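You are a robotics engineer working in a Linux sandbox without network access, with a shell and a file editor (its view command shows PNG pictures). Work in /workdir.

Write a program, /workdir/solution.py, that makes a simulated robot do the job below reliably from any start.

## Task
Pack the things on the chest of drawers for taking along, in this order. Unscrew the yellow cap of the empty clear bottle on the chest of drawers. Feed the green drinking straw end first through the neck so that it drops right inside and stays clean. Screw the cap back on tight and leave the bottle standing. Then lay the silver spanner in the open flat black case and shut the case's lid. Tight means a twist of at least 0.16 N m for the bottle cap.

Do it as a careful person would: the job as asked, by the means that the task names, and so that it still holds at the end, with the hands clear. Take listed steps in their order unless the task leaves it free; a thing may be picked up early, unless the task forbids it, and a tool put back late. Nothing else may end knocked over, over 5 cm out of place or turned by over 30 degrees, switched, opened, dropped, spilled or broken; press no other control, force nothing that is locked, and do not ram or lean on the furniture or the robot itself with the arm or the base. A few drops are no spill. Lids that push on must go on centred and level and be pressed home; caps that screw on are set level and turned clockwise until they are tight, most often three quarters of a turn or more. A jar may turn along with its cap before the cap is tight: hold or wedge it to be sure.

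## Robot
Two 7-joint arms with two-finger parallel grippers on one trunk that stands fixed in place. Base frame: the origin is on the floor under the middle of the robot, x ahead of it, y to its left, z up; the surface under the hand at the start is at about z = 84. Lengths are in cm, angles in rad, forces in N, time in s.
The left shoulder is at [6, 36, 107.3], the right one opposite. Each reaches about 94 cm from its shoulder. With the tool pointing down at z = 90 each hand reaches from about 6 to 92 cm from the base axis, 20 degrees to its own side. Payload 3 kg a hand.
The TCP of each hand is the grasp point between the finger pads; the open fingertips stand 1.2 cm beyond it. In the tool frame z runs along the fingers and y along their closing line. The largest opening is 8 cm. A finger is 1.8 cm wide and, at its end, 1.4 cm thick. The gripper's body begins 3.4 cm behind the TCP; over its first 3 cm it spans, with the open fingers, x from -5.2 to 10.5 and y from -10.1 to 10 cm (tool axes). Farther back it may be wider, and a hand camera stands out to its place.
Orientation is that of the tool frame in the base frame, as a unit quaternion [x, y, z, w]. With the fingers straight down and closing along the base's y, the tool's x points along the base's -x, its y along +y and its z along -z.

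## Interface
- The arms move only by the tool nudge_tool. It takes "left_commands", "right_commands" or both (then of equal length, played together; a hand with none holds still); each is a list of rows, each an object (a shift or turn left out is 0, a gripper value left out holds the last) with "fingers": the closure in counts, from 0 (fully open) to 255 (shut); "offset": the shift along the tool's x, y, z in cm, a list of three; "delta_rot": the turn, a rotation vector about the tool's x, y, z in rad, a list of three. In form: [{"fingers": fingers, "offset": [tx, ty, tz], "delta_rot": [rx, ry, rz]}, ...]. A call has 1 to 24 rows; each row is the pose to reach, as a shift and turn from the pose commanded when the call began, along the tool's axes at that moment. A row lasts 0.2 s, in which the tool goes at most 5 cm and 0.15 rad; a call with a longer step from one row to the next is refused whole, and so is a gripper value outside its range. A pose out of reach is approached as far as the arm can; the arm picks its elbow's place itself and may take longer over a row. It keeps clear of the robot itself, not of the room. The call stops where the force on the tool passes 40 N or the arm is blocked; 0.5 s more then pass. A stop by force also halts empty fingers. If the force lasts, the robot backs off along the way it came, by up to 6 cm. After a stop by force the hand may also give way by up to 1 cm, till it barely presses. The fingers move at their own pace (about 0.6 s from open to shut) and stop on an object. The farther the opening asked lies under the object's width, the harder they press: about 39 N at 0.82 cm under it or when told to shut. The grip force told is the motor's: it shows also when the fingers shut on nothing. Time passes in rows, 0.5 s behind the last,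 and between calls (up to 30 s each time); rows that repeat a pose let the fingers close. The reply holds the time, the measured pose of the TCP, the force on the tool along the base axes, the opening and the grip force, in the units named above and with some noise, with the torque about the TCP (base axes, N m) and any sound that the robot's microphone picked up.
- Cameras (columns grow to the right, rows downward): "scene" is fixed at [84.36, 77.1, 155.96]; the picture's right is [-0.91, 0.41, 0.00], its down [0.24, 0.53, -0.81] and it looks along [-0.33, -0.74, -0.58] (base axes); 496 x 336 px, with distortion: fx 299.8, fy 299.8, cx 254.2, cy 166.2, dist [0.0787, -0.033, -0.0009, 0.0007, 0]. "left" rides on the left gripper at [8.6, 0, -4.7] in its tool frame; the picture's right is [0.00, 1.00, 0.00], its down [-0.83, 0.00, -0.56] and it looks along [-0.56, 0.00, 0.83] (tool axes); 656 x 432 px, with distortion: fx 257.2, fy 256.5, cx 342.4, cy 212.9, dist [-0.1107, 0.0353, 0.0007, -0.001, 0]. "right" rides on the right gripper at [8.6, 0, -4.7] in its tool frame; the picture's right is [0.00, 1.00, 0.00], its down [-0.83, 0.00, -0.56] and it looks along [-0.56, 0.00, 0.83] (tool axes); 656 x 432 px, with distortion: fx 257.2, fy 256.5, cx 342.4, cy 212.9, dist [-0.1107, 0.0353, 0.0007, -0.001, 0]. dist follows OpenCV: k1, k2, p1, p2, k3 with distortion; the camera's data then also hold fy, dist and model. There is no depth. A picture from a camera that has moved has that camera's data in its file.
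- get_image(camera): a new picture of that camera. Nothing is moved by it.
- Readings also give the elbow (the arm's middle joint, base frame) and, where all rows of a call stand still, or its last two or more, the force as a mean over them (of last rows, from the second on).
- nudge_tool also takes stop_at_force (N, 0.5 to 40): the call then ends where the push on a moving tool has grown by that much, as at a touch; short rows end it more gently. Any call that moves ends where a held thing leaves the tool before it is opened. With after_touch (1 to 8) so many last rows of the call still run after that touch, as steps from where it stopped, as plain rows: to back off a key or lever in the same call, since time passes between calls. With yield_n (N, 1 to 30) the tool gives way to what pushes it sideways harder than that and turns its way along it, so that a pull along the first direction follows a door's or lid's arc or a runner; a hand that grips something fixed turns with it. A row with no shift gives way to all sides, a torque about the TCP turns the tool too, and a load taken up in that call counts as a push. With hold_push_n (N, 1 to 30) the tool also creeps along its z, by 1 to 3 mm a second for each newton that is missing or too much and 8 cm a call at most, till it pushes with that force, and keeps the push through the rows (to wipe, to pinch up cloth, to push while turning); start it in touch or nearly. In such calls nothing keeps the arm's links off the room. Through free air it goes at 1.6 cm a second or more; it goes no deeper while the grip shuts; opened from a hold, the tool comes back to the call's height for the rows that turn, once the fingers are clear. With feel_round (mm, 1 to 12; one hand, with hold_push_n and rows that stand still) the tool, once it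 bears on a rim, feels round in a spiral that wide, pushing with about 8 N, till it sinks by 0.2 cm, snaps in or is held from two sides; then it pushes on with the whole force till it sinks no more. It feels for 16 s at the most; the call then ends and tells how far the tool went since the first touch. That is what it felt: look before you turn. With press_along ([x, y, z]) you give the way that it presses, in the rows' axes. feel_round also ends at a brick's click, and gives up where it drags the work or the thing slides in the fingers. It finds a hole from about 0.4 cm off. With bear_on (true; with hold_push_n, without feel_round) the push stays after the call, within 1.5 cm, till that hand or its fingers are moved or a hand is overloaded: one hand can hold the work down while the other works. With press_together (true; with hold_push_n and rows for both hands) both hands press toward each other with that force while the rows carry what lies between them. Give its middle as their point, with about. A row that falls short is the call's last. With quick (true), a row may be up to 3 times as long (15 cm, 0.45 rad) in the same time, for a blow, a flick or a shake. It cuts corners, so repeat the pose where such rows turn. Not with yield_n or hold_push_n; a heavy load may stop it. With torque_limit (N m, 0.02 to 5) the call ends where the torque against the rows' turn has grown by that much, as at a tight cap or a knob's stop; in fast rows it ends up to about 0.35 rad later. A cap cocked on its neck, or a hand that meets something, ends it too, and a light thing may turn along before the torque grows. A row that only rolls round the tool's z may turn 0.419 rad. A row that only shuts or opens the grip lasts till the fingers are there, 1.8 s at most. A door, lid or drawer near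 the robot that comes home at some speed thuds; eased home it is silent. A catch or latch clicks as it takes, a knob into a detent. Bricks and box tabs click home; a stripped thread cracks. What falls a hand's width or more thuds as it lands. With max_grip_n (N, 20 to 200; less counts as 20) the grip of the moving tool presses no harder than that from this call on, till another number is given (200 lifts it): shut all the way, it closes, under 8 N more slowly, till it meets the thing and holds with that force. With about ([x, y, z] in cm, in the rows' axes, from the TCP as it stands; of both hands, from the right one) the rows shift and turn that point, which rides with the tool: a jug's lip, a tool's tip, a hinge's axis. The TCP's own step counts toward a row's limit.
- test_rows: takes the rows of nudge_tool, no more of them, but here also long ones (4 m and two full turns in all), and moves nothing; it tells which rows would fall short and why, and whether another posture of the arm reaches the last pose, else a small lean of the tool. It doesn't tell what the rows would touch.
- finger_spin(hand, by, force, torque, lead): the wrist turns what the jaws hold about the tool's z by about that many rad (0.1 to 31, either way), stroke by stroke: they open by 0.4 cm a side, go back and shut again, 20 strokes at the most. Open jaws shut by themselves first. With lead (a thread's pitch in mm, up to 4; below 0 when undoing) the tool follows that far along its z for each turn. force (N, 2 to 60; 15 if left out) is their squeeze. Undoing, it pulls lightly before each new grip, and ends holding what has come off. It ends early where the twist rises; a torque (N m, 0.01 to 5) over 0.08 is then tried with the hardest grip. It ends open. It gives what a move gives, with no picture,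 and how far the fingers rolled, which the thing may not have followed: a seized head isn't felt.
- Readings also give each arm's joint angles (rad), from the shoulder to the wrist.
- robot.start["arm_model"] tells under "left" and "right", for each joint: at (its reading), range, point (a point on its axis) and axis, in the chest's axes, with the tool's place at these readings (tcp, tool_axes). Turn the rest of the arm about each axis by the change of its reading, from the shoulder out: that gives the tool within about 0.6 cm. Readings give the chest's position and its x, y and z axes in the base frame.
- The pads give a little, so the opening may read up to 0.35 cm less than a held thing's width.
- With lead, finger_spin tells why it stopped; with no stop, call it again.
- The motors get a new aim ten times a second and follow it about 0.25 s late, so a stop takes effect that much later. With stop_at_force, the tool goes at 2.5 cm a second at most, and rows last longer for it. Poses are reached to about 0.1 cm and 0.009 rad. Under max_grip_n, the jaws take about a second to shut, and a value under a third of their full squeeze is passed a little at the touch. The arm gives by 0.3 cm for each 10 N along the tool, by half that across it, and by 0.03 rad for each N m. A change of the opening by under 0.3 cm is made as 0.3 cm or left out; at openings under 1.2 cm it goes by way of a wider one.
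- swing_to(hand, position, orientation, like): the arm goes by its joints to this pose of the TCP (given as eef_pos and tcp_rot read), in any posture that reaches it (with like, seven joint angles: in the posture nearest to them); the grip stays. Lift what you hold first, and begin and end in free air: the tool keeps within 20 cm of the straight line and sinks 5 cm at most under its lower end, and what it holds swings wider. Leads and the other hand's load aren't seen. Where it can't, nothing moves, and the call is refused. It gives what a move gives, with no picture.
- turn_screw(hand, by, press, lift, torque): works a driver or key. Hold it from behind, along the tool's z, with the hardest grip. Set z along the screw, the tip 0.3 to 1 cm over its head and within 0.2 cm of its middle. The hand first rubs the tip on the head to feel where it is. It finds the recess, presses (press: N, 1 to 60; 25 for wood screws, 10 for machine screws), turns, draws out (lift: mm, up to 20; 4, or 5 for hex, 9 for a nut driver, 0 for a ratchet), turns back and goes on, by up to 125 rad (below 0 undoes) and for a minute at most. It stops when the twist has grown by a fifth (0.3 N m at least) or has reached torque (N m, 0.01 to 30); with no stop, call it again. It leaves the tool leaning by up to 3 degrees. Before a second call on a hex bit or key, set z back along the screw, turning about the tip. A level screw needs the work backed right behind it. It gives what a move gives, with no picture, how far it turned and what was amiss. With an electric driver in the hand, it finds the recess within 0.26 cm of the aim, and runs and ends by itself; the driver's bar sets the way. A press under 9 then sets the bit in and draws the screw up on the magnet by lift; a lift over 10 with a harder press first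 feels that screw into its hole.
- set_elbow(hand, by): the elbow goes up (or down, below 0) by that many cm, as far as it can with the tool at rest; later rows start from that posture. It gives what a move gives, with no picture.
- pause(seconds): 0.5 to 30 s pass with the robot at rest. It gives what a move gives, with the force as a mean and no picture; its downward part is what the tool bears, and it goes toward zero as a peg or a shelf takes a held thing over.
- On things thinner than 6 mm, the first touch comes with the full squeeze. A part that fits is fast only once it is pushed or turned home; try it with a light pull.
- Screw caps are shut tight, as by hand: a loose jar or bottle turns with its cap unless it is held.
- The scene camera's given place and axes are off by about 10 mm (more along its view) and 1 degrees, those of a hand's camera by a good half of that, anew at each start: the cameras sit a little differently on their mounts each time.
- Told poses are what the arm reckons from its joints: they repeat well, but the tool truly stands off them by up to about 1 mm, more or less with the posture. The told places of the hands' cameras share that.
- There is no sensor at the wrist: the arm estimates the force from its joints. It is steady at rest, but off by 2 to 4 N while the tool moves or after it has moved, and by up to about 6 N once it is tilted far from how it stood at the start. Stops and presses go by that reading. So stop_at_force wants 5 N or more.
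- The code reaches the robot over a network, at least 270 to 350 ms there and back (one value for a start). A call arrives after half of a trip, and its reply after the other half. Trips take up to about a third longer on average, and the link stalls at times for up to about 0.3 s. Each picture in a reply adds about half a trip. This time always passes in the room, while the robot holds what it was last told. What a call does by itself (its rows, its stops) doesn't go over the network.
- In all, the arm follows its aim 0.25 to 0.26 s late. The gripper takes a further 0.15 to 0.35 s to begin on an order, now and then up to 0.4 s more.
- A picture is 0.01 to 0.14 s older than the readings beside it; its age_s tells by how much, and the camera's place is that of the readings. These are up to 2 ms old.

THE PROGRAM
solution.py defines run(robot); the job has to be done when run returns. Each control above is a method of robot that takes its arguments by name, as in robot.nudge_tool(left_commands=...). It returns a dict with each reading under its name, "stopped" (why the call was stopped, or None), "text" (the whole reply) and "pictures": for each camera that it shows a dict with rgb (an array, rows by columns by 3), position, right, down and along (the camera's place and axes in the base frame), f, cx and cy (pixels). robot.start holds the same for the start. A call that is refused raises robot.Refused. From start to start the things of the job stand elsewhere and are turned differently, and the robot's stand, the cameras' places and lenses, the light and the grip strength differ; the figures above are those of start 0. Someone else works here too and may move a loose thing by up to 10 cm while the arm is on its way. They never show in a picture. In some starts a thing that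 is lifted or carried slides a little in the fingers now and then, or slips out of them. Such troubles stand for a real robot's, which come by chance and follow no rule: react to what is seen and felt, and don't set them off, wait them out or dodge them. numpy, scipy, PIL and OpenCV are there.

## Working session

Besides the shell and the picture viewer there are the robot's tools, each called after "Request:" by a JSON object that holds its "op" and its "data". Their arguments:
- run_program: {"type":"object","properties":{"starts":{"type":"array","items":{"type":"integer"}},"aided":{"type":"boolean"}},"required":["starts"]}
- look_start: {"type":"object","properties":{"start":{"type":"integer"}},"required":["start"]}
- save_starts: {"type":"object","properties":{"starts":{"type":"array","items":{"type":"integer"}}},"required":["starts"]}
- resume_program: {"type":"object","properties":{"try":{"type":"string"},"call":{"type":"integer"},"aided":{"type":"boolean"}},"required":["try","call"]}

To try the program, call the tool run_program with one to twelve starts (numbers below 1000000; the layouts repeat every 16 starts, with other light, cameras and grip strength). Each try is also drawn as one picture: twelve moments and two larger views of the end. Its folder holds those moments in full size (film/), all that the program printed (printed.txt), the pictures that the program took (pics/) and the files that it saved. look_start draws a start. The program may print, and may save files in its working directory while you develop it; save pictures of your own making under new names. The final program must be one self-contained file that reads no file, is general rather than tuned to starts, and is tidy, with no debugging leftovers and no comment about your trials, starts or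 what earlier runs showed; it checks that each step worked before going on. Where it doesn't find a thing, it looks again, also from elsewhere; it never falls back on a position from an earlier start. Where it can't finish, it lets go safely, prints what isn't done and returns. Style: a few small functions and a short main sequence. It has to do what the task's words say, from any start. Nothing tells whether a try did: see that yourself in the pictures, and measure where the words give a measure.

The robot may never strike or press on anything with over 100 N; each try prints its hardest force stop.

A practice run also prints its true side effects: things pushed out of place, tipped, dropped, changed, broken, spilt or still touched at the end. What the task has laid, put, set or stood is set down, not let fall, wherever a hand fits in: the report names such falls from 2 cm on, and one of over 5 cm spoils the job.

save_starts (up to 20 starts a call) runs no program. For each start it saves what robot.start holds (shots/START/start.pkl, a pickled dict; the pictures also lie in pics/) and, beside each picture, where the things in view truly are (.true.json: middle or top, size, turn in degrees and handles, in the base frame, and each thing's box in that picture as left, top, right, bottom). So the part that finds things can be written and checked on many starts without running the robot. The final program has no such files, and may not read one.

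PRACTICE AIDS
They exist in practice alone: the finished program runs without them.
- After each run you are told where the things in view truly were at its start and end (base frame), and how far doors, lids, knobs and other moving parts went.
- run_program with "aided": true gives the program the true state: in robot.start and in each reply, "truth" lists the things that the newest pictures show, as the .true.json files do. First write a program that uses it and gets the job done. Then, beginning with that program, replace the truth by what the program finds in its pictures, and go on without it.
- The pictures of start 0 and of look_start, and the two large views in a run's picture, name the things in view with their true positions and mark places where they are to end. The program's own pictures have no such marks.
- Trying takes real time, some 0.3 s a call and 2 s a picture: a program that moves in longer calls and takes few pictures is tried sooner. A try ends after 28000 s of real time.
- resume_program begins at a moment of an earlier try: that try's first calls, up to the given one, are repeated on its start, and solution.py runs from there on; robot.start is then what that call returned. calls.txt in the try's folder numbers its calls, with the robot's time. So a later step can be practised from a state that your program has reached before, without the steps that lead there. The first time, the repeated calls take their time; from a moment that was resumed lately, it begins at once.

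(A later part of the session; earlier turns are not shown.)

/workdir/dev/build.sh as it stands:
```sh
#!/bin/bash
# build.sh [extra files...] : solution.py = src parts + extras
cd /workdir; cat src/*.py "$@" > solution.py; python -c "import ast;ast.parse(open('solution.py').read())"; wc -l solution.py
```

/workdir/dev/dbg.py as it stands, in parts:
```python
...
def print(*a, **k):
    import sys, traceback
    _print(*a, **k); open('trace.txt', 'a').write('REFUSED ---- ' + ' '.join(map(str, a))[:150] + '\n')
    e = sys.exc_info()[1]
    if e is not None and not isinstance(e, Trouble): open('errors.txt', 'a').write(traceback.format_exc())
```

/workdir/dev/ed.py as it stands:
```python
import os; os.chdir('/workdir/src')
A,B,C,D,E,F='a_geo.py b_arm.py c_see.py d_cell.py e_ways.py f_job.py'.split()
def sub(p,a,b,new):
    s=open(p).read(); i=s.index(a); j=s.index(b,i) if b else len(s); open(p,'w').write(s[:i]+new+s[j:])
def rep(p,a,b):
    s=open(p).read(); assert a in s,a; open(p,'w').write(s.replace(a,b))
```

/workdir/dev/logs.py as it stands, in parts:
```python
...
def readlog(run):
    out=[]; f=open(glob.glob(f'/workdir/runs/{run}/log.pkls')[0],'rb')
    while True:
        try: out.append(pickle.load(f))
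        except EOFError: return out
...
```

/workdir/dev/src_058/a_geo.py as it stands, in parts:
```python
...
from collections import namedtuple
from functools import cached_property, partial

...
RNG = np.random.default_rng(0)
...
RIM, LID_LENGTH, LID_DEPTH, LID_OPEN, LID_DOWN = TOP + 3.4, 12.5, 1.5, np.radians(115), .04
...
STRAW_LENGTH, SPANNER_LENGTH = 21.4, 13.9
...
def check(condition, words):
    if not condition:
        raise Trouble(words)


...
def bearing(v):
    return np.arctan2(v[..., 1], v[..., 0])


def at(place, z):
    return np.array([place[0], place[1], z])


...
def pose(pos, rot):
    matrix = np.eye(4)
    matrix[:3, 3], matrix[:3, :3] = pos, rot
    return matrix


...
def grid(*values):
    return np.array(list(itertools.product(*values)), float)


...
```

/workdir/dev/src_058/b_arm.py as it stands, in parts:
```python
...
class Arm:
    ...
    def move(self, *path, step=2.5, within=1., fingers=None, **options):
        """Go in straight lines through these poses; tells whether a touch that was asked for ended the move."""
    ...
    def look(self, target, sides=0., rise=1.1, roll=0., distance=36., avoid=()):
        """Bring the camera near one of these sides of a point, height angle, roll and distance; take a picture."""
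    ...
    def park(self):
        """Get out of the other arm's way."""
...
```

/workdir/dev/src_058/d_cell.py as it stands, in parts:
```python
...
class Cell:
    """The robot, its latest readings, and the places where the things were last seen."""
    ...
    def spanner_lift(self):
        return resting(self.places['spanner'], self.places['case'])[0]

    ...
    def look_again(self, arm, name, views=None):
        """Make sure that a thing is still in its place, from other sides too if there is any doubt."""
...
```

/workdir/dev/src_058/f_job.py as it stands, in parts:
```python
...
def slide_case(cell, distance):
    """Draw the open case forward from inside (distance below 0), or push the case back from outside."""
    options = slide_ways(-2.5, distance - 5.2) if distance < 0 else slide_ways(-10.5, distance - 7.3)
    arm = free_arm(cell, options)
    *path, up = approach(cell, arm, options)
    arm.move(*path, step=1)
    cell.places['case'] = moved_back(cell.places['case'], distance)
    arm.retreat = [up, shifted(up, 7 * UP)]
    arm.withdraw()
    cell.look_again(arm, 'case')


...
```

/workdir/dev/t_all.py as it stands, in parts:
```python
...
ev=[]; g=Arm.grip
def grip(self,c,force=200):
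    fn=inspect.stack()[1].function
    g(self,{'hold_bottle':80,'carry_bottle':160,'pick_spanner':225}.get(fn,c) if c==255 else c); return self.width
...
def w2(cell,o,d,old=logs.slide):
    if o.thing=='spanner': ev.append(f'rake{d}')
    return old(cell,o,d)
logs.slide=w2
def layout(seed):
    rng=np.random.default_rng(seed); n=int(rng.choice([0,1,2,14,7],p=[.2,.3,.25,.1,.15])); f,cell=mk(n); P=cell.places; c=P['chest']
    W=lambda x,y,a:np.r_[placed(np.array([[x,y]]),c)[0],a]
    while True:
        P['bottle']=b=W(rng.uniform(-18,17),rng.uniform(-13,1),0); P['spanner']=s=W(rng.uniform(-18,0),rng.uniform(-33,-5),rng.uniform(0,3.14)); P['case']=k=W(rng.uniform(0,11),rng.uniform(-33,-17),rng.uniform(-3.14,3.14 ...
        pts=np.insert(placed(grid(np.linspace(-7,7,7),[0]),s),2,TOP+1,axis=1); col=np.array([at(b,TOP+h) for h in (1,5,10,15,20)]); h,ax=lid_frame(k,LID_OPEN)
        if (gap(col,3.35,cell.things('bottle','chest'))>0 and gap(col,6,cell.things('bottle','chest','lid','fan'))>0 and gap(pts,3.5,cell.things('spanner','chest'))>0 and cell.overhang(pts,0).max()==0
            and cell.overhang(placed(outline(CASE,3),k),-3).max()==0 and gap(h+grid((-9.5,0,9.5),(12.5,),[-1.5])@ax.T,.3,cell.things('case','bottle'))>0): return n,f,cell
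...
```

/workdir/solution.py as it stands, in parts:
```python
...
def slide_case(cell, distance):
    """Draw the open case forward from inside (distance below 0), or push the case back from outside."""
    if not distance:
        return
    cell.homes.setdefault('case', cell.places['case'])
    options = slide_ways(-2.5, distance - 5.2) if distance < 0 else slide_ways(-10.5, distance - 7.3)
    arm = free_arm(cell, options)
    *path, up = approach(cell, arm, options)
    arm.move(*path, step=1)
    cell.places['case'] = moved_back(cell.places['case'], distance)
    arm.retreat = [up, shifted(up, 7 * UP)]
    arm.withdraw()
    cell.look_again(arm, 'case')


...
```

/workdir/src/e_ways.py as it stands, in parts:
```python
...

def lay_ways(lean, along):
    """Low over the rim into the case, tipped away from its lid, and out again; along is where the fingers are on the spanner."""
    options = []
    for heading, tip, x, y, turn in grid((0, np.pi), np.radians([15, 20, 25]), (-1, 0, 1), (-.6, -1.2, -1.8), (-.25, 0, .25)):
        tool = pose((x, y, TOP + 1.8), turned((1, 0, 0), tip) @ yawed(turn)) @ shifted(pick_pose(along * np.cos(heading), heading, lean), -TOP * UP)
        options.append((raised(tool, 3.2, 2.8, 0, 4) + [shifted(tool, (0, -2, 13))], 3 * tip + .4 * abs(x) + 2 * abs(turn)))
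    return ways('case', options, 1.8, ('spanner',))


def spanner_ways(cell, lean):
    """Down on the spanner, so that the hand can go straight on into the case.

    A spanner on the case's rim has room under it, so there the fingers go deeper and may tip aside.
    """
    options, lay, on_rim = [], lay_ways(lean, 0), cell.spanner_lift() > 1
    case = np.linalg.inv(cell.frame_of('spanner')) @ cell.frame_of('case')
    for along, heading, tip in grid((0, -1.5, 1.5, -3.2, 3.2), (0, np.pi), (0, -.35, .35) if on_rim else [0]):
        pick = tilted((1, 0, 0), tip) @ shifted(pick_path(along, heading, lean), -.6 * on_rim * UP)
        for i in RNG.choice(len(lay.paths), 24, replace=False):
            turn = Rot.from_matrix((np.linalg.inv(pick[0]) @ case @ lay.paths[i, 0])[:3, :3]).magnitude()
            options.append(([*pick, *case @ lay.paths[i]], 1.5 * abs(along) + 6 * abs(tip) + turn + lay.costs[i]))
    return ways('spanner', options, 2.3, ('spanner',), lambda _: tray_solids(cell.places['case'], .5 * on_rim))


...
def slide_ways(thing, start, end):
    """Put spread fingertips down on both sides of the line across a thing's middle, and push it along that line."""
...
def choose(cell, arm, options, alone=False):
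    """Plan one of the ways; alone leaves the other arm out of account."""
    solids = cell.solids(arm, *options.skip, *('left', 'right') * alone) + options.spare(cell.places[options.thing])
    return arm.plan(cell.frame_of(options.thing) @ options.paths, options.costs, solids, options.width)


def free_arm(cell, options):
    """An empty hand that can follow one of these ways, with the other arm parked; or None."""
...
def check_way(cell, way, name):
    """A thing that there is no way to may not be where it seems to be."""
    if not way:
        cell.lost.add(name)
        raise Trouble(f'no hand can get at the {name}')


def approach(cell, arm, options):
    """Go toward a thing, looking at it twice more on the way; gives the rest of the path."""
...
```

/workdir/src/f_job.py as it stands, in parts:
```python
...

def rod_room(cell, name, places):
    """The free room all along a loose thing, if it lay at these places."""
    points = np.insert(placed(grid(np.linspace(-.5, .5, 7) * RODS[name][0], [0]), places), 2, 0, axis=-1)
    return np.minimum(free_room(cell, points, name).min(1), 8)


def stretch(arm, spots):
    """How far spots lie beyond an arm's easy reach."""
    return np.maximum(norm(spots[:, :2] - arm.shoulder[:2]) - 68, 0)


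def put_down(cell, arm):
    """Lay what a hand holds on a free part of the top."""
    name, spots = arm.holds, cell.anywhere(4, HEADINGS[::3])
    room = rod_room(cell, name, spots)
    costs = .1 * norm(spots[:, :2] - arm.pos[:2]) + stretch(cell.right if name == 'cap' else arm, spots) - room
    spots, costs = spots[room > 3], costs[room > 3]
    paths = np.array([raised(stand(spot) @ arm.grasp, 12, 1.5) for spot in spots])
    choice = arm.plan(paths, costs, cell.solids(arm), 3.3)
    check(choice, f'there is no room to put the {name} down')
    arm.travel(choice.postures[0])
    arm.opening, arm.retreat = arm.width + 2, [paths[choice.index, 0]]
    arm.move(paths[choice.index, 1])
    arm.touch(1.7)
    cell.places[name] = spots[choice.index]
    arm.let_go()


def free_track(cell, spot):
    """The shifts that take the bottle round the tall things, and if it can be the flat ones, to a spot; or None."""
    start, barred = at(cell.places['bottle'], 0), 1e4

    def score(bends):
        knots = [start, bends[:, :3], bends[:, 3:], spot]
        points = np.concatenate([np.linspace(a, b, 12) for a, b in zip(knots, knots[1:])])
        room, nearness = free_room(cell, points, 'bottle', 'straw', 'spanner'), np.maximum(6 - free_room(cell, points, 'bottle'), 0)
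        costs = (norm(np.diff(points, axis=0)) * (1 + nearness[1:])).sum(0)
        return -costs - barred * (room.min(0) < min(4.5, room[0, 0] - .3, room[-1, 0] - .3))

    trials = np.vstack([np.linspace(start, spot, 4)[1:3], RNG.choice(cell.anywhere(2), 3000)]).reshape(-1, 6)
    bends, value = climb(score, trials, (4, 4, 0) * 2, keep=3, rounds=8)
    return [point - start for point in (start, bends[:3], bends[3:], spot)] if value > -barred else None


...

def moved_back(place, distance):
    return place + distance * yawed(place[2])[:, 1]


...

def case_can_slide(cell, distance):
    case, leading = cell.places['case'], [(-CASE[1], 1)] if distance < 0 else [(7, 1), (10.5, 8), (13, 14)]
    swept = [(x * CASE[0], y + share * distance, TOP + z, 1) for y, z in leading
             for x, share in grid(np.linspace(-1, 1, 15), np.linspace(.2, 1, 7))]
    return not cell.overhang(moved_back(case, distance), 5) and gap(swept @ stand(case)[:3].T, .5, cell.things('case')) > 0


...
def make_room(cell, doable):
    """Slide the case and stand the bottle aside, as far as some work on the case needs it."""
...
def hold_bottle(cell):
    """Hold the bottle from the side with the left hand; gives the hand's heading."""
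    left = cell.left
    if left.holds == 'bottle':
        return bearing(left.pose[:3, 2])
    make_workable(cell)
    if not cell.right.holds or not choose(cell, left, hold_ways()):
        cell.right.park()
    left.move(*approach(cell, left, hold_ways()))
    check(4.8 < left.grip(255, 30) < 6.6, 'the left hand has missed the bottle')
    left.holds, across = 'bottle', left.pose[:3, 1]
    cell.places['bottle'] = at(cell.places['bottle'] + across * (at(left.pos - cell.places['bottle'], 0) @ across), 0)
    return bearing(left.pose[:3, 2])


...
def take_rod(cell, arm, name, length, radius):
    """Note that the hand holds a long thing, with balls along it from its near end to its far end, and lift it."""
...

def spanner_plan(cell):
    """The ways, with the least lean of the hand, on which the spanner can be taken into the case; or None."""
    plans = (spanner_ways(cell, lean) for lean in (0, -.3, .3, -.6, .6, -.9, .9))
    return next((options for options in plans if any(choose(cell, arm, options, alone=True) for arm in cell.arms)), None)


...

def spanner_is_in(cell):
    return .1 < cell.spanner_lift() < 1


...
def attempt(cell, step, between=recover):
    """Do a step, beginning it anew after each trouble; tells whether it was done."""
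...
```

View /workdir/dev/s.png

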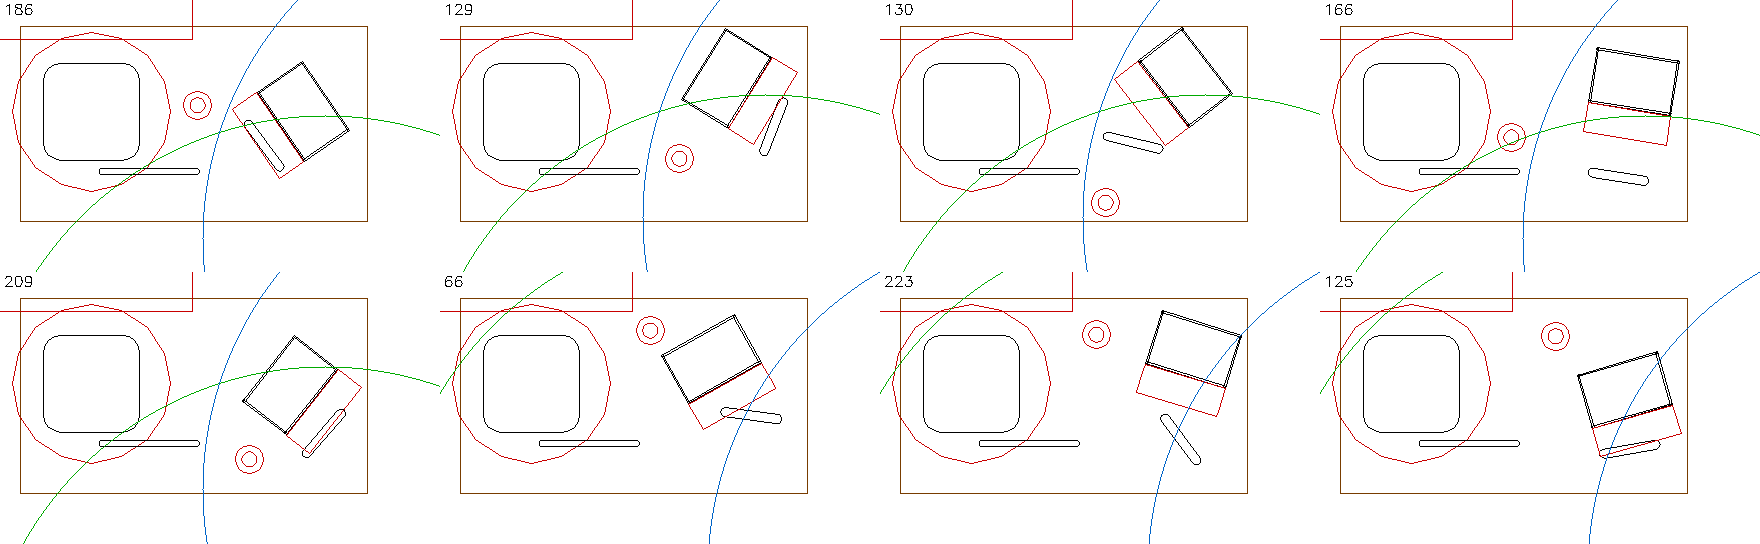

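```bash
cd /workdir/dev && python - <<'E'
from ed import *
import shutil
shutil.copy('../dev/src_058/e_ways.py',E)
old=open('../dev/src_058/f_job.py').read()
def part(a,b): i=old.index(a); return old[i:old.index(b,i)]
sub(F,'def rod_room(','def free_track(',part('def stretch(','def free_track('))
sub(F,'def moved_back(','def case_can_slide(',part('def moved_back(','def case_can_slide('))
rep(F,'''    options = slide_ways(-2.5, distance - 5.2)''','''    if not distance:
        return
    cell.homes.setdefault('case', cell.places['case'])
    options = slide_ways(-2.5, distance - 5.2)''')
sub(F,'def spanner_plan(','def spanner_is_in(','''def spanner_plan(skew, cell):
    """The ways, with the least lean of the hand, on which the spanner can be taken into the case; or None."""
    plans = (spanner_ways(cell, lean, skew) for lean in (0, -.3, .3, -.6, .6, -.9, .9))
    return next((options for options in plans if any(choose(cell, arm, options, alone=True) for arm in cell.arms)), None)


def pick_spanner(cell):
    """Where the hand has no room to stand square to the spanner, the jaws turn it as they shut."""
    cell.left.park()
    cell.look_again(cell.right, 'case', [cell.right.look(at(cell.places['case'], RIM))])
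    for skew in (0, .4, .8):
        make_room(cell, partial(spanner_plan, skew))
        if options := spanner_plan(skew, cell):
            break
    arm = options and free_arm(cell, options)
    check_way(cell, arm, 'spanner')
    arm.move(approach(cell, arm, options)[1], step=.6)
    check(.2 < arm.grip(255) < 1.6, 'the hand has missed the spanner')
    cell.places['spanner'] = between_jaws(arm, cell.places['spanner'])
    take_rod(cell, arm, 'spanner', SPANNER_LENGTH - 1.5, 1.1)
    return arm


''')
rep(F,'''    left.holds, across = 'bottle', left.pose[:3, 1]
    cell.places['bottle'] = at(cell.places['bottle'] + across * (at(left.pos - cell.places['bottle'], 0) @ across), 0)
''','''    left.holds, cell.places['bottle'] = 'bottle', at(between_jaws(left, cell.places['bottle']), 0)
''')
rep(F,'''def put_down(''','''def between_jaws(arm, place):
    """Where the shutting jaws have put a thing that was at this place."""
    across = arm.pose[:3, 1]
    return at(place + across * (at(arm.pos - place, 0) @ across), bearing(across) + np.pi / 2)


def put_down(''')
rep(E,'def spanner_ways(cell, lean):','def spanner_ways(cell, lean, skew):')
rep(E,'''    for along, heading, tip in grid((0, -1.5, 1.5, -3.2, 3.2), (0, np.pi), (0, -.35, .35) if on_rim else [0]):''',
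'''    headings = np.unique(grid((0, np.pi), (-skew, skew)).sum(1))
    for along, heading, tip in grid((0, -1.5, 1.5, -3.2, 3.2), headings, (0, -.35, .35) if on_rim else [0]):''')
rep(E,"options, 2.3, ('spanner',)","options, 2.3 + 3 * skew, ('spanner',)")
sub('../dev/t_all.py','def w2(','def layout(','''def w2(skew,cell,old=logs.spanner_plan):
    r=old(skew,cell)
    if r and skew: ev.append(f'skew{skew}')
    return r
logs.spanner_plan=w2
''')
E
F=186,129,130,166,209,66,79,143,218; (timeout 570 python t_all.py "[$F][::2]" > b0.txt & timeout 570 python t_all.py "[$F][1::2]" > b1.txt; wait); cat b0.txt b1.txt | sed 's/no hand can get at the/NOHAND/g'| cut -c1-190
```

```text
186 2 ok 24s cT skew0.4 s-9 skew0.4 s8
130 1 ok 26s cT skew0.4 skew0.8 cT skew0.8 cT
209 1 ok 19s skew0.4 s-6 skew0.4 s5
79 7 ok 75s cT
218 7 ok 61s cT
129 1 FAIL 100s cT <lay_spanner: NOHAND spanner> <Not done: lay_spanner, put_case_back, lower_lid, latch_lid, [0. 0.] b [ -8 -10] s [ -1 -32 159] c [ 10 -21 148]
166 2 ok 14s cT <feed_straw: NOHAND straw> cT skew0.4
66 7 FAIL 35s cT cF cT <lay_spanner: NOHAND case> <Not done: lay_spanner, put_case_back, lower_lid, latch_lid, [34.9  0. ] b [15 -4] s [ -5 -27  82] c [  8 -18 119]
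143 1 ok 14s cT skew0.4
```

```bash
cd /workdir/dev && python - <<'E'
from ed import *
rep(E,"options, lay, on_rim = [], lay_ways(lean, 0), cell.spanner_lift() > 1","options, on_rim = [], cell.spanner_lift() > 1")
rep(E,"        for i in RNG.choice(len(lay.paths)","        lay = lay_ways(lean, along * np.sign(np.cos(heading)))\n        for i in RNG.choice(len(lay.paths)")
rep(E,"def lay_ways(","@cache\ndef lay_ways(")
rep(A,"import cached_property, partial","import cache, cached_property, partial")
E
python -V; cat xlay.py | head -30; cat > xskew.py <<'E'

_sp = spanner_plan
def run(robot):
    global spanner_plan
    cell = Cell(robot)
    SK = .8 if int(robot.start['left_eef_pos'][0] * 100) % 3 else .4
    print('skew', SK)
    spanner_plan = lambda skew, cell: _sp(SK, cell)
    for step in (survey, lay_spanner):
        attempt(cell, step)
E
cd /workdir; dev/build.sh dev/dbg.py dev/xskew.py
```

```text
Python 3.13.15

LAYOUTS = [{'chest': [74.495, 9.58, -0.785], 'fan': [92.88, 24.146, -0.785], 'bottle': [65.0, 5.4, 0.0], 'straw': [74.0, 24.5, 0.785], 'spanner': [58.5, 18.2, 1.082], 'case': [56.5, -10.4, -2.077]}, {'chest': [78.095, 6.08, -0.785], 'fan': [96.48, 20.646, -0.785], 'bottle': [83.2, -7.7, 0.0], 'straw': [77.6, 21.0, 0.785], 'spanner': [41.7, -4.8, -2.094], 'case': [58.3, -17.0, -0.698]}, {'chest': [81.595, 2.58, -0.785], 'fan': [99.98, 17.146, -0.785], 'bottle': [74.8, -8.8, 0.0], 'straw': [81.1, 17.5, 0.785], 'spanner': [56.7, -1.0, 2.217], 'case': [62.8, -23.9, 2.566]}, {'chest': [78.095, 6.08, -0.785], 'fan': [96.48, 20.646, -0.785], 'bottle': [58.3, 11.4, 0.0], 'straw': [77.6, 21.0, 0.785], 'spanner': [44.3, -4.1, -2.112], 'case': [67.8, -9.7, 0.628]}, {'chest': [78.095, 6.08, -0.785], 'fan': [96.48, 20.646, -0.785], 'bottle': [69.3, 3.0, 0.0], 'straw':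 [77.6, 21.0, 0.785], 'spanner': [55.2, -2.3, 0.716], 'case': [65.5, -15.2, -0.96]}, {'chest': [74.495, 9.58, -0.785], 'fan': [92.88, 24.146, -0.785], 'bottle': [70.6, 0.2, 0.0], 'straw': [74.0, 24.5, 0.785], 'spanner': [54.9, 4.3, 1.169], 'case': [60.0, -18.6, 0.279]}, {'chest': [78.095, 6.08, -0.785], 'fan': [96.48, 20.646, -0.785], 'bottle': [63.6, 16.3, 0.0], 'straw': [77.6, 21.0, 0.785], 'spanner': [55.2, 1.3, 1.134], 'case': [64.9, -19.9, 1.274]}, {'chest': [45.9, 59.5, 0.0], 'fan': [48.6, 82.8, 0.0], 'bottle': [62.5, 58.1, 0.0], 'straw': [35.0, 69.7, 1.571], 'spanner': [33.2, 38.8, 2.059], 'case': [55.4, 34.4, -1.431]}, {'chest': [78.095, 6.08, -0.785], 'fan': [96.48, 20.646, -0.785], 'bottle': [85.2, -3.5, 0.0], 'straw': [77.6, 21.0, 0.785], 'spanner': [57.1, 4.9, -1.518], 'case': [65.7, -16.2, -0.419]}, {'chest': [78.095, 6.08, -0.785], 'fan': [96.48, 20.646, -0.785], 'bottle': [74.0, -1.5, 0.0], 'straw': [77.6, 21.0, 0.785], 'spanner': [56.8, -9.6, -2.251], 'case': [67.0, -17.5, -2.443]}, {'chest': [81.595, 2.58, -0.785], 'fan': [99.98, 17.146, -0.785], 'bottle': [63.6, 7.8, 0.0], 'straw': [81.1, 17.5, 0.785], 'spanner': [75.4, -3.1, -0.611], 'case': [69.6, -19.0, -1.501]}, {'chest': [78.095, 6.08, -0.785], 'fan': [96.48, 20.646, -0.785], 'bottle': [63.2, 9.5, 0.0], 'straw': [77.6, 21.0, 0.785], 'spanner': [46.0, -6.4, 1.065], 'case': [71.9, -13.6, 1.588]}, {'chest': [81.595, 2.58, -0.785], 'fan': [99.98, 17.146, -0.785], 'bottle': [73.4, -1.7, 0.0], 'straw': [81.1, 17.5, 0.785], 'spanner': [55.4, -6.2, 0.244], 'case': [65.8, -14.8, -2.356]}, {'chest': [81.595, 2.58, -0.785], 'fan': [99.98, 17.146, -0.785], 'bottle': [82.0, -7.1, 0.0], 'straw': [81.1, 17.5, 0.785], 'spanner': [65.3, -3.9, -1.292], 'case': [63.3, -25.5, 2.705]}, {'chest': [78.095, 13.18, -0.785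], 'fan': [96.48, 27.746, -0.785], 'bottle': [81.1, 11.9, 0.0], 'straw': [77.6, 28.1, 0.785], 'spanner': [59.9, 16.3, -1.536], 'case': [68.9, -4.0, 2.897]}, {'chest': [74.495, 9.58, -0.785], 'fan': [92.88, 24.146, -0.785], 'bottle': [70.4, 9.8, 0.0], 'straw': [74.0, 24.5, 0.785], 'spanner': [43.6, 4.7, -1.815], 'case': [57.1, -15.1, 2.129]}]
def true_cell(robot):
    cell = Cell(robot); T = {t['name']: t for t in robot.start['truth']}
    def miss(L):
        return sum(norm(np.array(T[n].get('top', T[n].get('centre'))[:2]) - L[k][:2]) for n, k in (('empty bottle', 'bottle'), ('spanner', 'spanner'), ('tool case', 'case')) if n in T)
    cell.layout = int(np.argmin([miss(L) for L in LAYOUTS]))
    cell.places = {k: np.array(v) for k, v in LAYOUTS[cell.layout].items()}
    cell.look_again = lambda *a, **k: None
    return cell
def truth(cell, *names):
    T = {}
    for cam in ('scene', 'right', 'left'):
        T.update({t['name']: t for t in cell.call('get_image', camera=cam)['truth']})
        if all(n in T for n in names): break
    return [T.get(n) for n in names]
1797 solution.py
```

Request:
{"op": "run_program", "data": {"starts": [0,2,3,6,9,11,12,15], "aided": true}}

```text
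start 0: the program ran to its end; ended at 148 s after 79 calls; force stops 0; side effects: none; picture: runs/060_start0/film.png
truly, at the start (base frame, cm): empty bottle middle [65.0, 5.4, 95.2], turned 145.0 degrees; drinking straw middle [74.0, 24.5, 84.3], turned 135.0 degrees; spare bottle top [65.0, 5.4, 84.4], turned 145.0 degrees; spanner middle [58.5, 18.2, 84.3], turned 62.0 degrees; tool case top [56.5, -10.4, 84.4], turned -119.0 degrees; tool case lid middle [65.6, -15.4, 92.8], turned to 115.0 degrees (shut 0.0, open 115.0); bottle cap middle [65.0, 5.4, 106.0], turned 145.0 degrees
truly, at the end (base frame, cm): empty bottle middle [64.9, 5.4, 95.2], turned 147.0 degrees; drinking straw middle [74.0, 24.5, 84.3], turned 135.0 degrees; spare bottle top [64.9, 5.4, 84.4], turned 147.0 degrees; spanner middle [54.6, -9.7, 84.7], turned 63.0 degrees; tool case top [56.5, -10.4, 84.4], turned -119.0 degrees; tool case lid middle [65.6, -15.4, 92.8], turned to 115.0 degrees (shut 0.0, open 115.0); tool case middle [56.5, -10.4, 85.7], turned -119.0 degrees; bottle cap middle [64.9, 5.4, 106.0], turned 147.0 degrees; top chest drawer middle [70.3, 14.5, 71.4], slid to 0.0 (shut 0.0, open 34.3); desk fan plug middle [95.3, -1.9, 104.0], turned -135.0 degrees
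truly, parts that move: tool case lid turns from 0 (shut) to 115 (open) degrees: 115 at the start, 115 to 115 on the way, 115 at the end; desk fan vanes turns from 0 (shut) to 180 (open) degrees: 0 at the start, 0 to 0 on the way, 0 at the end; top chest drawer slides from 0 (shut) to 343 (open) mm: 0 at the start, 0 to 0 on the way, 0 at the end; desk fan speed dial turns from 0 (shut) to 120 (open) degrees: 0 at the start, 0 to 0 on the way, 0 at the end; second chest drawer slides from 0 (shut) to 343 (open) mm: 0 at the start, 0 to 0 on the way, 0 at the end
skew 0.4
lay_spanner: the spanner has moved

start 2: the program ran to its end; ended at 119 s after 59 calls; force stops 0; side effects: none; picture: runs/060_start2/film.png
truly, at the start (base frame, cm): empty bottle middle [74.8, -8.8, 95.2], turned 48.0 degrees; drinking straw middle [81.1, 17.5, 84.3], turned 135.0 degrees; spare bottle top [74.8, -8.8, 84.4], turned 48.0 degrees; spanner middle [56.7, -1.0, 84.3], turned 127.0 degrees; tool case top [62.8, -23.9, 84.4], turned 147.0 degrees; tool case lid middle [57.2, -32.6, 92.8], turned to 115.0 degrees (shut 0.0, open 115.0); bottle cap middle [74.8, -8.8, 106.0], turned 48.0 degrees
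truly, at the end (base frame, cm): empty bottle middle [74.8, -8.8, 95.2], turned 48.0 degrees; drinking straw middle [81.1, 17.5, 84.3], turned 135.0 degrees; spare bottle top [74.8, -8.8, 84.4], turned 48.0 degrees; spanner middle [63.8, -23.3, 84.7], turned 136.0 degrees; tool case top [62.8, -23.9, 84.4], turned 147.0 degrees; tool case lid middle [57.2, -32.6, 92.8], turned to 115.0 degrees (shut 0.0, open 115.0); tool case middle [62.8, -23.9, 85.7], turned 147.0 degrees; bottle cap middle [74.8, -8.8, 106.0], turned 48.0 degrees; desk fan plug middle [102.3, -9.0, 104.0], turned -135.0 degrees; top chest drawer middle [77.4, 7.4, 71.4], slid to 0.0 (shut 0.0, open 34.3)
truly, parts that move: tool case lid turns from 0 (shut) to 115 (open) degrees: 115 at the start, 115 to 115 on the way, 115 at the end; desk fan vanes turns from 0 (shut) to 180 (open) degrees: 0 at the start, 0 to 0 on the way, 0 at the end; top chest drawer slides from 0 (shut) to 343 (open) mm: 0 at the start, 0 to 0 on the way, 0 at the end; desk fan speed dial turns from 0 (shut) to 120 (open) degrees: 0 at the start, 0 to 0 on the way, 0 at the end; second chest drawer slides from 0 (shut) to 343 (open) mm: 0 at the start, 0 to 0 on the way, 0 at the end
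skew 0.4

start 3: the program ran to its end; ended at 119 s after 56 calls; force stops 0; side effects: none; picture: runs/060_start3/film.png
truly, at the start (base frame, cm): empty bottle middle [58.3, 11.4, 95.2], turned -76.0 degrees; drinking straw middle [77.6, 21.0, 84.3], turned 135.0 degrees; spare bottle top [58.3, 11.4, 84.4], turned -76.0 degrees; spanner middle [44.3, -4.1, 84.3], turned -121.0 degrees; tool case top [67.8, -9.7, 84.4], turned 36.0 degrees; tool case lid middle [61.8, -1.3, 92.8], turned to 115.0 degrees (shut 0.0, open 115.0); bottle cap middle [58.3, 11.4, 106.0], turned -76.0 degrees
truly, at the end (base frame, cm): empty bottle middle [58.3, 11.4, 95.2], turned -76.0 degrees; drinking straw middle [77.6, 21.0, 84.3], turned 135.0 degrees; spare bottle top [58.3, 11.4, 84.4], turned -76.0 degrees; spanner middle [68.5, -11.4, 84.7], turned -145.0 degrees; tool case top [67.8, -9.7, 84.4], turned 36.0 degrees; tool case lid middle [61.8, -1.3, 92.8], turned to 115.0 degrees (shut 0.0, open 115.0); tool case middle [67.8, -9.7, 85.7], turned 36.0 degrees; bottle cap middle [58.3, 11.4, 106.0], turned -76.0 degrees; desk fan plug middle [98.8, -5.5, 104.0], turned -135.0 degrees; desk fan cord middle [101.4, 0.9, 87.8]; top chest drawer middle [73.9, 11.0, 71.4], slid to 0.0 (shut 0.0, open 34.3); desk fan middle [98.7, 20.2, 103.9], turned -125.0 degrees; desk fan vanes middle [95.3, 22.6, 110.5], turned to 0.0 degrees (shut 0.0, open 180.0); desk fan speed dial middle [92.9, 24.3, 88.7], turned to 0.0 degrees (shut 0.0, open 120.0)
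truly, parts that move: tool case lid turns from 0 (shut) to 115 (open) degrees: 115 at the start, 115 to 115 on the way, 115 at the end; desk fan vanes turns from 0 (shut) to 180 (open) degrees: 0 at the start, 0 to 0 on the way, 0 at the end; top chest drawer slides from 0 (shut) to 343 (open) mm: 0 at the start, 0 to 0 on the way, 0 at the end; desk fan speed dial turns from 0 (shut) to 120 (open) degrees: 0 at the start, 0 to 0 on the way, 0 at the end; second chest drawer slides from 0 (shut) to 343 (open) mm: 0 at the start, 0 to 0 on the way, 0 at the end
skew 0.8

start 6: the program ran to its end; ended at 147 s after 75 calls; force stops 0; side effects: none; picture: runs/060_start6/film.png
truly, at the start (base frame, cm): empty bottle middle [63.6, 16.3, 95.2], turned 95.0 degrees; drinking straw middle [77.6, 21.0, 84.3], turned 135.0 degrees; spare bottle top [63.6, 16.3, 84.4], turned 95.0 degrees; spanner middle [55.2, 1.3, 84.3], turned 65.0 degrees; tool case top [64.9, -19.9, 84.4], turned 73.0 degrees; tool case lid middle [55.0, -16.9, 92.8], turned to 115.0 degrees (shut 0.0, open 115.0); bottle cap middle [63.6, 16.3, 106.0], turned 95.0 degrees
truly, at the end (base frame, cm): empty bottle middle [63.6, 16.3, 95.2], turned 95.0 degrees; drinking straw middle [77.6, 21.0, 84.3], turned 135.0 degrees; spare bottle top [63.6, 16.3, 84.4], turned 95.0 degrees; spanner middle [65.4, -19.7, 84.7], turned 88.0 degrees; tool case top [64.9, -19.9, 84.4], turned 73.0 degrees; tool case lid middle [55.0, -16.9, 92.8], turned to 115.0 degrees (shut 0.0, open 115.0); tool case middle [64.9, -19.9, 85.7], turned 73.0 degrees; desk fan plug middle [98.8, -5.5, 104.0], turned -135.0 degrees; bottle cap middle [63.6, 16.3, 106.0], turned 95.0 degrees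; desk fan cord middle [101.4, 0.9, 87.8]; top chest drawer middle [73.9, 11.0, 71.4], slid to 0.0 (shut 0.0, open 34.3)
truly, parts that move: tool case lid turns from 0 (shut) to 115 (open) degrees: 115 at the start, 115 to 115 on the way, 115 at the end; desk fan vanes turns from 0 (shut) to 180 (open) degrees: 0 at the start, 0 to 0 on the way, 0 at the end; top chest drawer slides from 0 (shut) to 343 (open) mm: 0 at the start, 0 to 0 on the way, 0 at the end; desk fan speed dial turns from 0 (shut) to 120 (open) degrees: 0 at the start, 0 to 0 on the way, 0 at the end; second chest drawer slides from 0 (shut) to 343 (open) mm: 0 at the start, 0 to 0 on the way, 0 at the end
skew 0.8
lay_spanner: the spanner has moved

start 9: the program ran to its end; ended at 120 s after 61 calls; force stops 0; side effects: none; picture: runs/060_start9/film.png
truly, at the start (base frame, cm): empty bottle middle [74.0, -1.5, 95.2], turned -146.0 degrees; drinking straw middle [77.6, 21.0, 84.3], turned 135.0 degrees; spare bottle top [74.0, -1.5, 84.4], turned -146.0 degrees; spanner middle [56.8, -9.6, 84.3], turned -129.0 degrees; tool case top [67.0, -17.5, 84.4], turned -140.0 degrees; tool case lid middle [73.7, -25.4, 92.8], turned to 115.0 degrees (shut 0.0, open 115.0); bottle cap middle [74.0, -1.5, 106.0], turned -146.0 degrees
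truly, at the end (base frame, cm): empty bottle middle [74.0, -1.5, 95.2], turned -146.0 degrees; drinking straw middle [77.6, 21.0, 84.3], turned 135.0 degrees; spare bottle top [74.0, -1.5, 84.4], turned -146.0 degrees; spanner middle [65.9, -16.3, 84.7], turned -140.0 degrees; tool case top [67.0, -17.5, 84.4], turned -140.0 degrees; tool case lid middle [73.7, -25.4, 92.8], turned to 115.0 degrees (shut 0.0, open 115.0); tool case middle [67.0, -17.5, 85.7], turned -140.0 degrees; bottle cap middle [74.0, -1.5, 106.0], turned -146.0 degrees; desk fan plug middle [98.8, -5.5, 104.0], turned -135.0 degrees; top chest drawer middle [73.9, 11.0, 71.4], slid to 0.0 (shut 0.0, open 34.3); desk fan cord middle [101.4, 0.9, 87.8]
truly, parts that move: tool case lid turns from 0 (shut) to 115 (open) degrees: 115 at the start, 115 to 115 on the way, 115 at the end; desk fan vanes turns from 0 (shut) to 180 (open) degrees: 0 at the start, 0 to 0 on the way, 0 at the end; top chest drawer slides from 0 (shut) to 343 (open) mm: 0 at the start, 0 to 0 on the way, 0 at the end; desk fan speed dial turns from 0 (shut) to 120 (open) degrees: 0 at the start, 0 to 0 on the way, 0 at the end; second chest drawer slides from 0 (shut) to 343 (open) mm: 0 at the start, 0 to 0 on the way, 0 at the end
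skew 0.4

start 11: the program ran to its end; ended at 120 s after 58 calls; force stops 0; side effects: none; picture: runs/060_start11/film.png
truly, at the start (base frame, cm): empty bottle middle [63.2, 9.5, 95.2], turned 119.0 degrees; drinking straw middle [77.6, 21.0, 84.3], turned 135.0 degrees; spare bottle top [63.2, 9.5, 84.4], turned 119.0 degrees; spanner middle [46.0, -6.4, 84.3], turned 61.0 degrees; tool case top [71.9, -13.6, 84.4], turned 91.0 degrees; tool case lid middle [61.6, -13.8, 92.8], turned to 115.0 degrees (shut 0.0, open 115.0); bottle cap middle [63.2, 9.5, 106.0], turned 119.0 degrees; desk fan vanes middle [95.3, 22.6, 110.5], turned to 0.0 degrees (shut 0.0, open 180.0)
truly, at the end (base frame, cm): empty bottle middle [63.2, 9.5, 95.2], turned 119.0 degrees; drinking straw middle [77.6, 21.0, 84.3], turned 135.0 degrees; spare bottle top [63.2, 9.5, 84.4], turned 119.0 degrees; spanner middle [73.1, -13.3, 84.7], turned -70.0 degrees; tool case top [71.9, -13.6, 84.4], turned 91.0 degrees; tool case lid middle [61.6, -13.8, 92.8], turned to 115.0 degrees (shut 0.0, open 115.0); tool case middle [71.9, -13.6, 85.7], turned 91.0 degrees; bottle cap middle [63.2, 9.5, 106.0], turned 119.0 degrees; desk fan cord middle [101.4, 0.9, 87.8]; top chest drawer middle [73.9, 11.0, 71.4], slid to 0.0 (shut 0.0, open 34.3); desk fan middle [98.7, 20.2, 103.9], turned -125.0 degrees; desk fan vanes middle [95.3, 22.6, 110.5], turned to 0.0 degrees (shut 0.0, open 180.0); desk fan speed dial middle [92.9, 24.2, 88.7], turned to 0.0 degrees (shut 0.0, open 120.0)
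truly, parts that move: tool case lid turns from 0 (shut) to 115 (open) degrees: 115 at the start, 115 to 115 on the way, 115 at the end; desk fan vanes turns from 0 (shut) to 180 (open) degrees: 0 at the start, 0 to 0 on the way, 0 at the end; top chest drawer slides from 0 (shut) to 343 (open) mm: 0 at the start, 0 to 0 on the way, 0 at the end; desk fan speed dial turns from 0 (shut) to 120 (open) degrees: 0 at the start, 0 to 0 on the way, 0 at the end; second chest drawer slides from 0 (shut) to 343 (open) mm: 0 at the start, 0 to 0 on the way, 0 at the end
skew 0.8

start 12: the program ran to its end; ended at 111 s after 54 calls; force stops 0; side effects: none; picture: runs/060_start12/film.png
truly, at the start (base frame, cm): empty bottle middle [73.4, -1.7, 95.2], turned -28.0 degrees; drinking straw middle [81.1, 17.5, 84.3], turned 135.0 degrees; spare bottle top [73.4, -1.7, 84.4], turned -28.0 degrees; spanner middle [55.4, -6.2, 84.3], turned 14.0 degrees; tool case top [65.8, -14.8, 84.4], turned -135.0 degrees; tool case lid middle [73.1, -22.2, 92.8], turned to 115.0 degrees (shut 0.0, open 115.0); bottle cap middle [73.4, -1.7, 106.0], turned -28.0 degrees
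truly, at the end (base frame, cm): empty bottle middle [73.4, -1.7, 95.2], turned -28.0 degrees; drinking straw middle [81.1, 17.5, 84.3], turned 135.0 degrees; spare bottle top [73.4, -1.7, 84.4], turned -28.0 degrees; spanner middle [64.9, -13.3, 84.7], turned 44.0 degrees; tool case top [65.8, -14.8, 84.4], turned -135.0 degrees; tool case lid middle [73.1, -22.2, 92.8], turned to 115.0 degrees (shut 0.0, open 115.0); bottle cap middle [73.4, -1.7, 106.0], turned -28.0 degrees; tool case middle [65.8, -14.8, 85.7], turned -135.0 degrees; top chest drawer middle [77.4, 7.4, 71.4], slid to 0.0 (shut 0.0, open 34.3); desk fan plug middle [102.3, -9.0, 104.0], turned -135.0 degrees; desk fan cord middle [104.9, -2.7, 87.8]
truly, parts that move: tool case lid turns from 0 (shut) to 115 (open) degrees: 115 at the start, 115 to 115 on the way, 115 at the end; desk fan vanes turns from 0 (shut) to 180 (open) degrees: 0 at the start, 0 to 0 on the way, 0 at the end; top chest drawer slides from 0 (shut) to 343 (open) mm: 0 at the start, 0 to 0 on the way, 0 at the end; desk fan speed dial turns from 0 (shut) to 120 (open) degrees: 0 at the start, 0 to 0 on the way, 0 at the end; second chest drawer slides from 0 (shut) to 343 (open) mm: 0 at the start, 0 to 0 on the way, 0 at the end
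skew 0.4

start 15: the program ran to its end; ended at 108 s after 53 calls; force stops 0; side effects: none; picture: runs/060_start15/film.png
truly, at the start (base frame, cm): empty bottle middle [70.4, 9.8, 95.2], turned 35.0 degrees; drinking straw middle [74.0, 24.5, 84.3], turned 135.0 degrees; spare bottle top [70.4, 9.8, 84.4], turned 35.0 degrees; spanner middle [43.6, 4.7, 84.3], turned -104.0 degrees; tool case top [57.1, -15.1, 84.4], turned 122.0 degrees; tool case lid middle [48.4, -20.6, 92.8], turned to 115.0 degrees (shut 0.0, open 115.0); bottle cap middle [70.4, 9.8, 106.0], turned 35.0 degrees; desk fan vanes middle [91.7, 26.1, 110.5], turned to 0.0 degrees (shut 0.0, open 180.0)
truly, at the end (base frame, cm): empty bottle middle [70.4, 9.8, 95.2], turned 35.0 degrees; drinking straw middle [74.0, 24.5, 84.3], turned 135.0 degrees; spare bottle top [70.4, 9.8, 84.4], turned 35.0 degrees; spanner middle [58.8, -14.4, 84.7], turned -60.0 degrees; tool case top [57.1, -15.1, 84.4], turned 122.0 degrees; tool case lid middle [48.4, -20.6, 92.8], turned to 115.0 degrees (shut 0.0, open 115.0); tool case middle [57.1, -15.1, 85.7], turned 122.0 degrees; bottle cap middle [70.4, 9.8, 106.0], turned 35.0 degrees; desk fan plug middle [95.3, -1.9, 104.0], turned -135.0 degrees; top chest drawer middle [70.3, 14.5, 71.4], slid to 0.0 (shut 0.0, open 34.3); desk fan cord middle [97.8, 4.4, 87.8]
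truly, parts that move: tool case lid turns from 0 (shut) to 115 (open) degrees: 115 at the start, 115 to 115 on the way, 115 at the end; desk fan vanes turns from 0 (shut) to 180 (open) degrees: 0 at the start, 0 to 0 on the way, 0 at the end; top chest drawer slides from 0 (shut) to 343 (open) mm: 0 at the start, 0 to 0 on the way, 0 at the end; desk fan speed dial turns from 0 (shut) to 120 (open) degrees: 0 at the start, 0 to 0 on the way, 0 at the end; second chest drawer slides from 0 (shut) to 343 (open) mm: 0 at the start, 0 to 0 on the way, 0 at the end
skew 0.4
```

```bash
cd /workdir/dev && sed -n 5,12p logs.py; python - <<'E'
from logs import *
for r in ('060_start0','060_start6'):
    last=None
    for i,l in enumerate(readlog(r)):
        t=l['truth'].get('spanner')
        if t and (last is None or t['centre']!=last): print(r,i,l['tag'][:30],t['centre'],t['yaw']); last=t['centre']
E
(python t_all.py "range(240,440,2)" > b0.txt & python t_all.py "range(241,440,2)" > b1.txt; wait); cat b0.txt b1.txt | grep -c ok;  cat b0.txt b1.txt | grep -v ' ok [0-9]*s[ cTs0-9-]*$' | sed 's/no hand can get at the/NOHAND/g'| cut -c1-170
```

```text
def readlog(run):
    out=[]; f=open(glob.glob(f'/workdir/runs/{run}/log.pkls')[0],'rb')
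    while True:
        try: out.append(pickle.load(f))
        except EOFError: return out
def mkviews(log,mounts=None,chest=None):
    if mounts is None:
        mounts={l['cam']:l['mount'] for l in log}
060_start0 0 survey<attempt [58.5, 18.2, 84.3] 62.0
060_start0 17 look_again<approach<pick_spann [56.5, 12.7, 84.3] 62.0
060_start0 18 look<search<look_again<approac [55.9, 11.1, 84.3] 62.0
060_start0 24 look_again<approach<lay_spanne [54.8, -9.5, 89.2] 63.0
060_start0 25 look_again<approach<lay_spanne [54.9, -9.6, 88.8] 63.0
060_start0 26 look_again<lay_spanner<attempt [54.6, -9.7, 84.7] 63.0
060_start6 0 survey<attempt [55.2, 1.3, 84.3] 65.0
060_start6 17 look_again<approach<pick_spann [48.5, -5.6, 84.3] 65.0
060_start6 24 look_again<approach<lay_spanne [65.2, -20.6, 89.3] 86.0
060_start6 25 look_again<approach<lay_spanne [65.3, -20.5, 88.8] 86.0
060_start6 26 look_again<lay_spanner<attempt [65.4, -19.7, 84.7] 88.0
Still running in the background as job /tmp/bash_jobs.1000/e7f513ae627c (pid 11684).
```

```bash
tail -n +20 /tmp/bash_jobs.1000/e7f513ae627c/stdout | uniq
```

```text
193
260 7 FAIL 68s cF <unscrew_cap: NOHAND bottle> cF <unscrew_cap: NOHAND bottle> cF <unscrew_cap: NOHAND bottle> cF <unscrew_cap: NOHAND bottle> cF <unscrew_cap: NOHAND bot
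274 7 ok 9s cF cT
318 7 ok 18s cT <feed_straw: there is no free way for the left arm> cT
336 7 ok 7s cT <screw_cap_on: NOHAND bottle> cT
360 7 ok 21s cT skew0.4 s-6 skew0.4 s5
408 2 ok 7s cF cT
422 2 ok 27s cT skew0.4 <lay_spanner: NOHAND spanner> cT skew0.4 s-6 skew0.4 s5 cT
434 1 FAIL 84s cT <lay_spanner: NOHAND spanner> skew0.8 cT <lay_spanner: NOHAND spanner> skew0.8 <lay_spanner: NOHAND case> skew0.8 cT <lay_spanner: NOHAND spanner> <Not 
      (row short) right [44. 34. 87.]
438 7 ok 28s cF cT s-4 s3
257 2 ok 14s cT skew0.4 cT
277 2 ok 13s cF cT
317 7 FAIL 158s s-8 <unscrew_cap: NOHAND bottle> <Not done: unscrew_cap, feed_straw, screw_cap_on, put_bottle [0.  7.5] b [ 8 -5] s [-17 -27 110] c [  4 -26  15]
357 1 FAIL 27s cT <lay_spanner: NOHAND case> <Not done: lay_spanner, put_case_back, lower_lid, latch_lid, [25.3  0. ] b [-14  -6] s [-5 -6 59] c [  6 -19  55]
363 7 FAIL 33s cT <lay_spanner: NOHAND case> skew0.4 cT skew0.4 <lay_spanner: NOHAND case> <Not done: lay_spanner, put_case_back, lower_lid, latch_lid, [35.3  0. ] b [ 7 
389 0 FAIL 49s skew0.4 <lay_spanner: NOHAND case> skew0.4 <lay_spanner: NOHAND case> skew0.4 <lay_spanner: NOHAND case> skew0.4 <lay_spanner: NOHAND case> skew0.4 <lay_sp
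393 1 ok 7s cT cF cT
417 7 FAIL 15s cT s-4 <put_case_back: NOHAND case> <Not done: put_case_back, put_bottle_back> [0. 4.] b [-11 -12] s [ -7 -25  56] c [  9 -25  60]
425 0 ok 23s cT s3 skew0.4 cT skew0.4 skew0.8 cT skew0.8 s-4 cT
```

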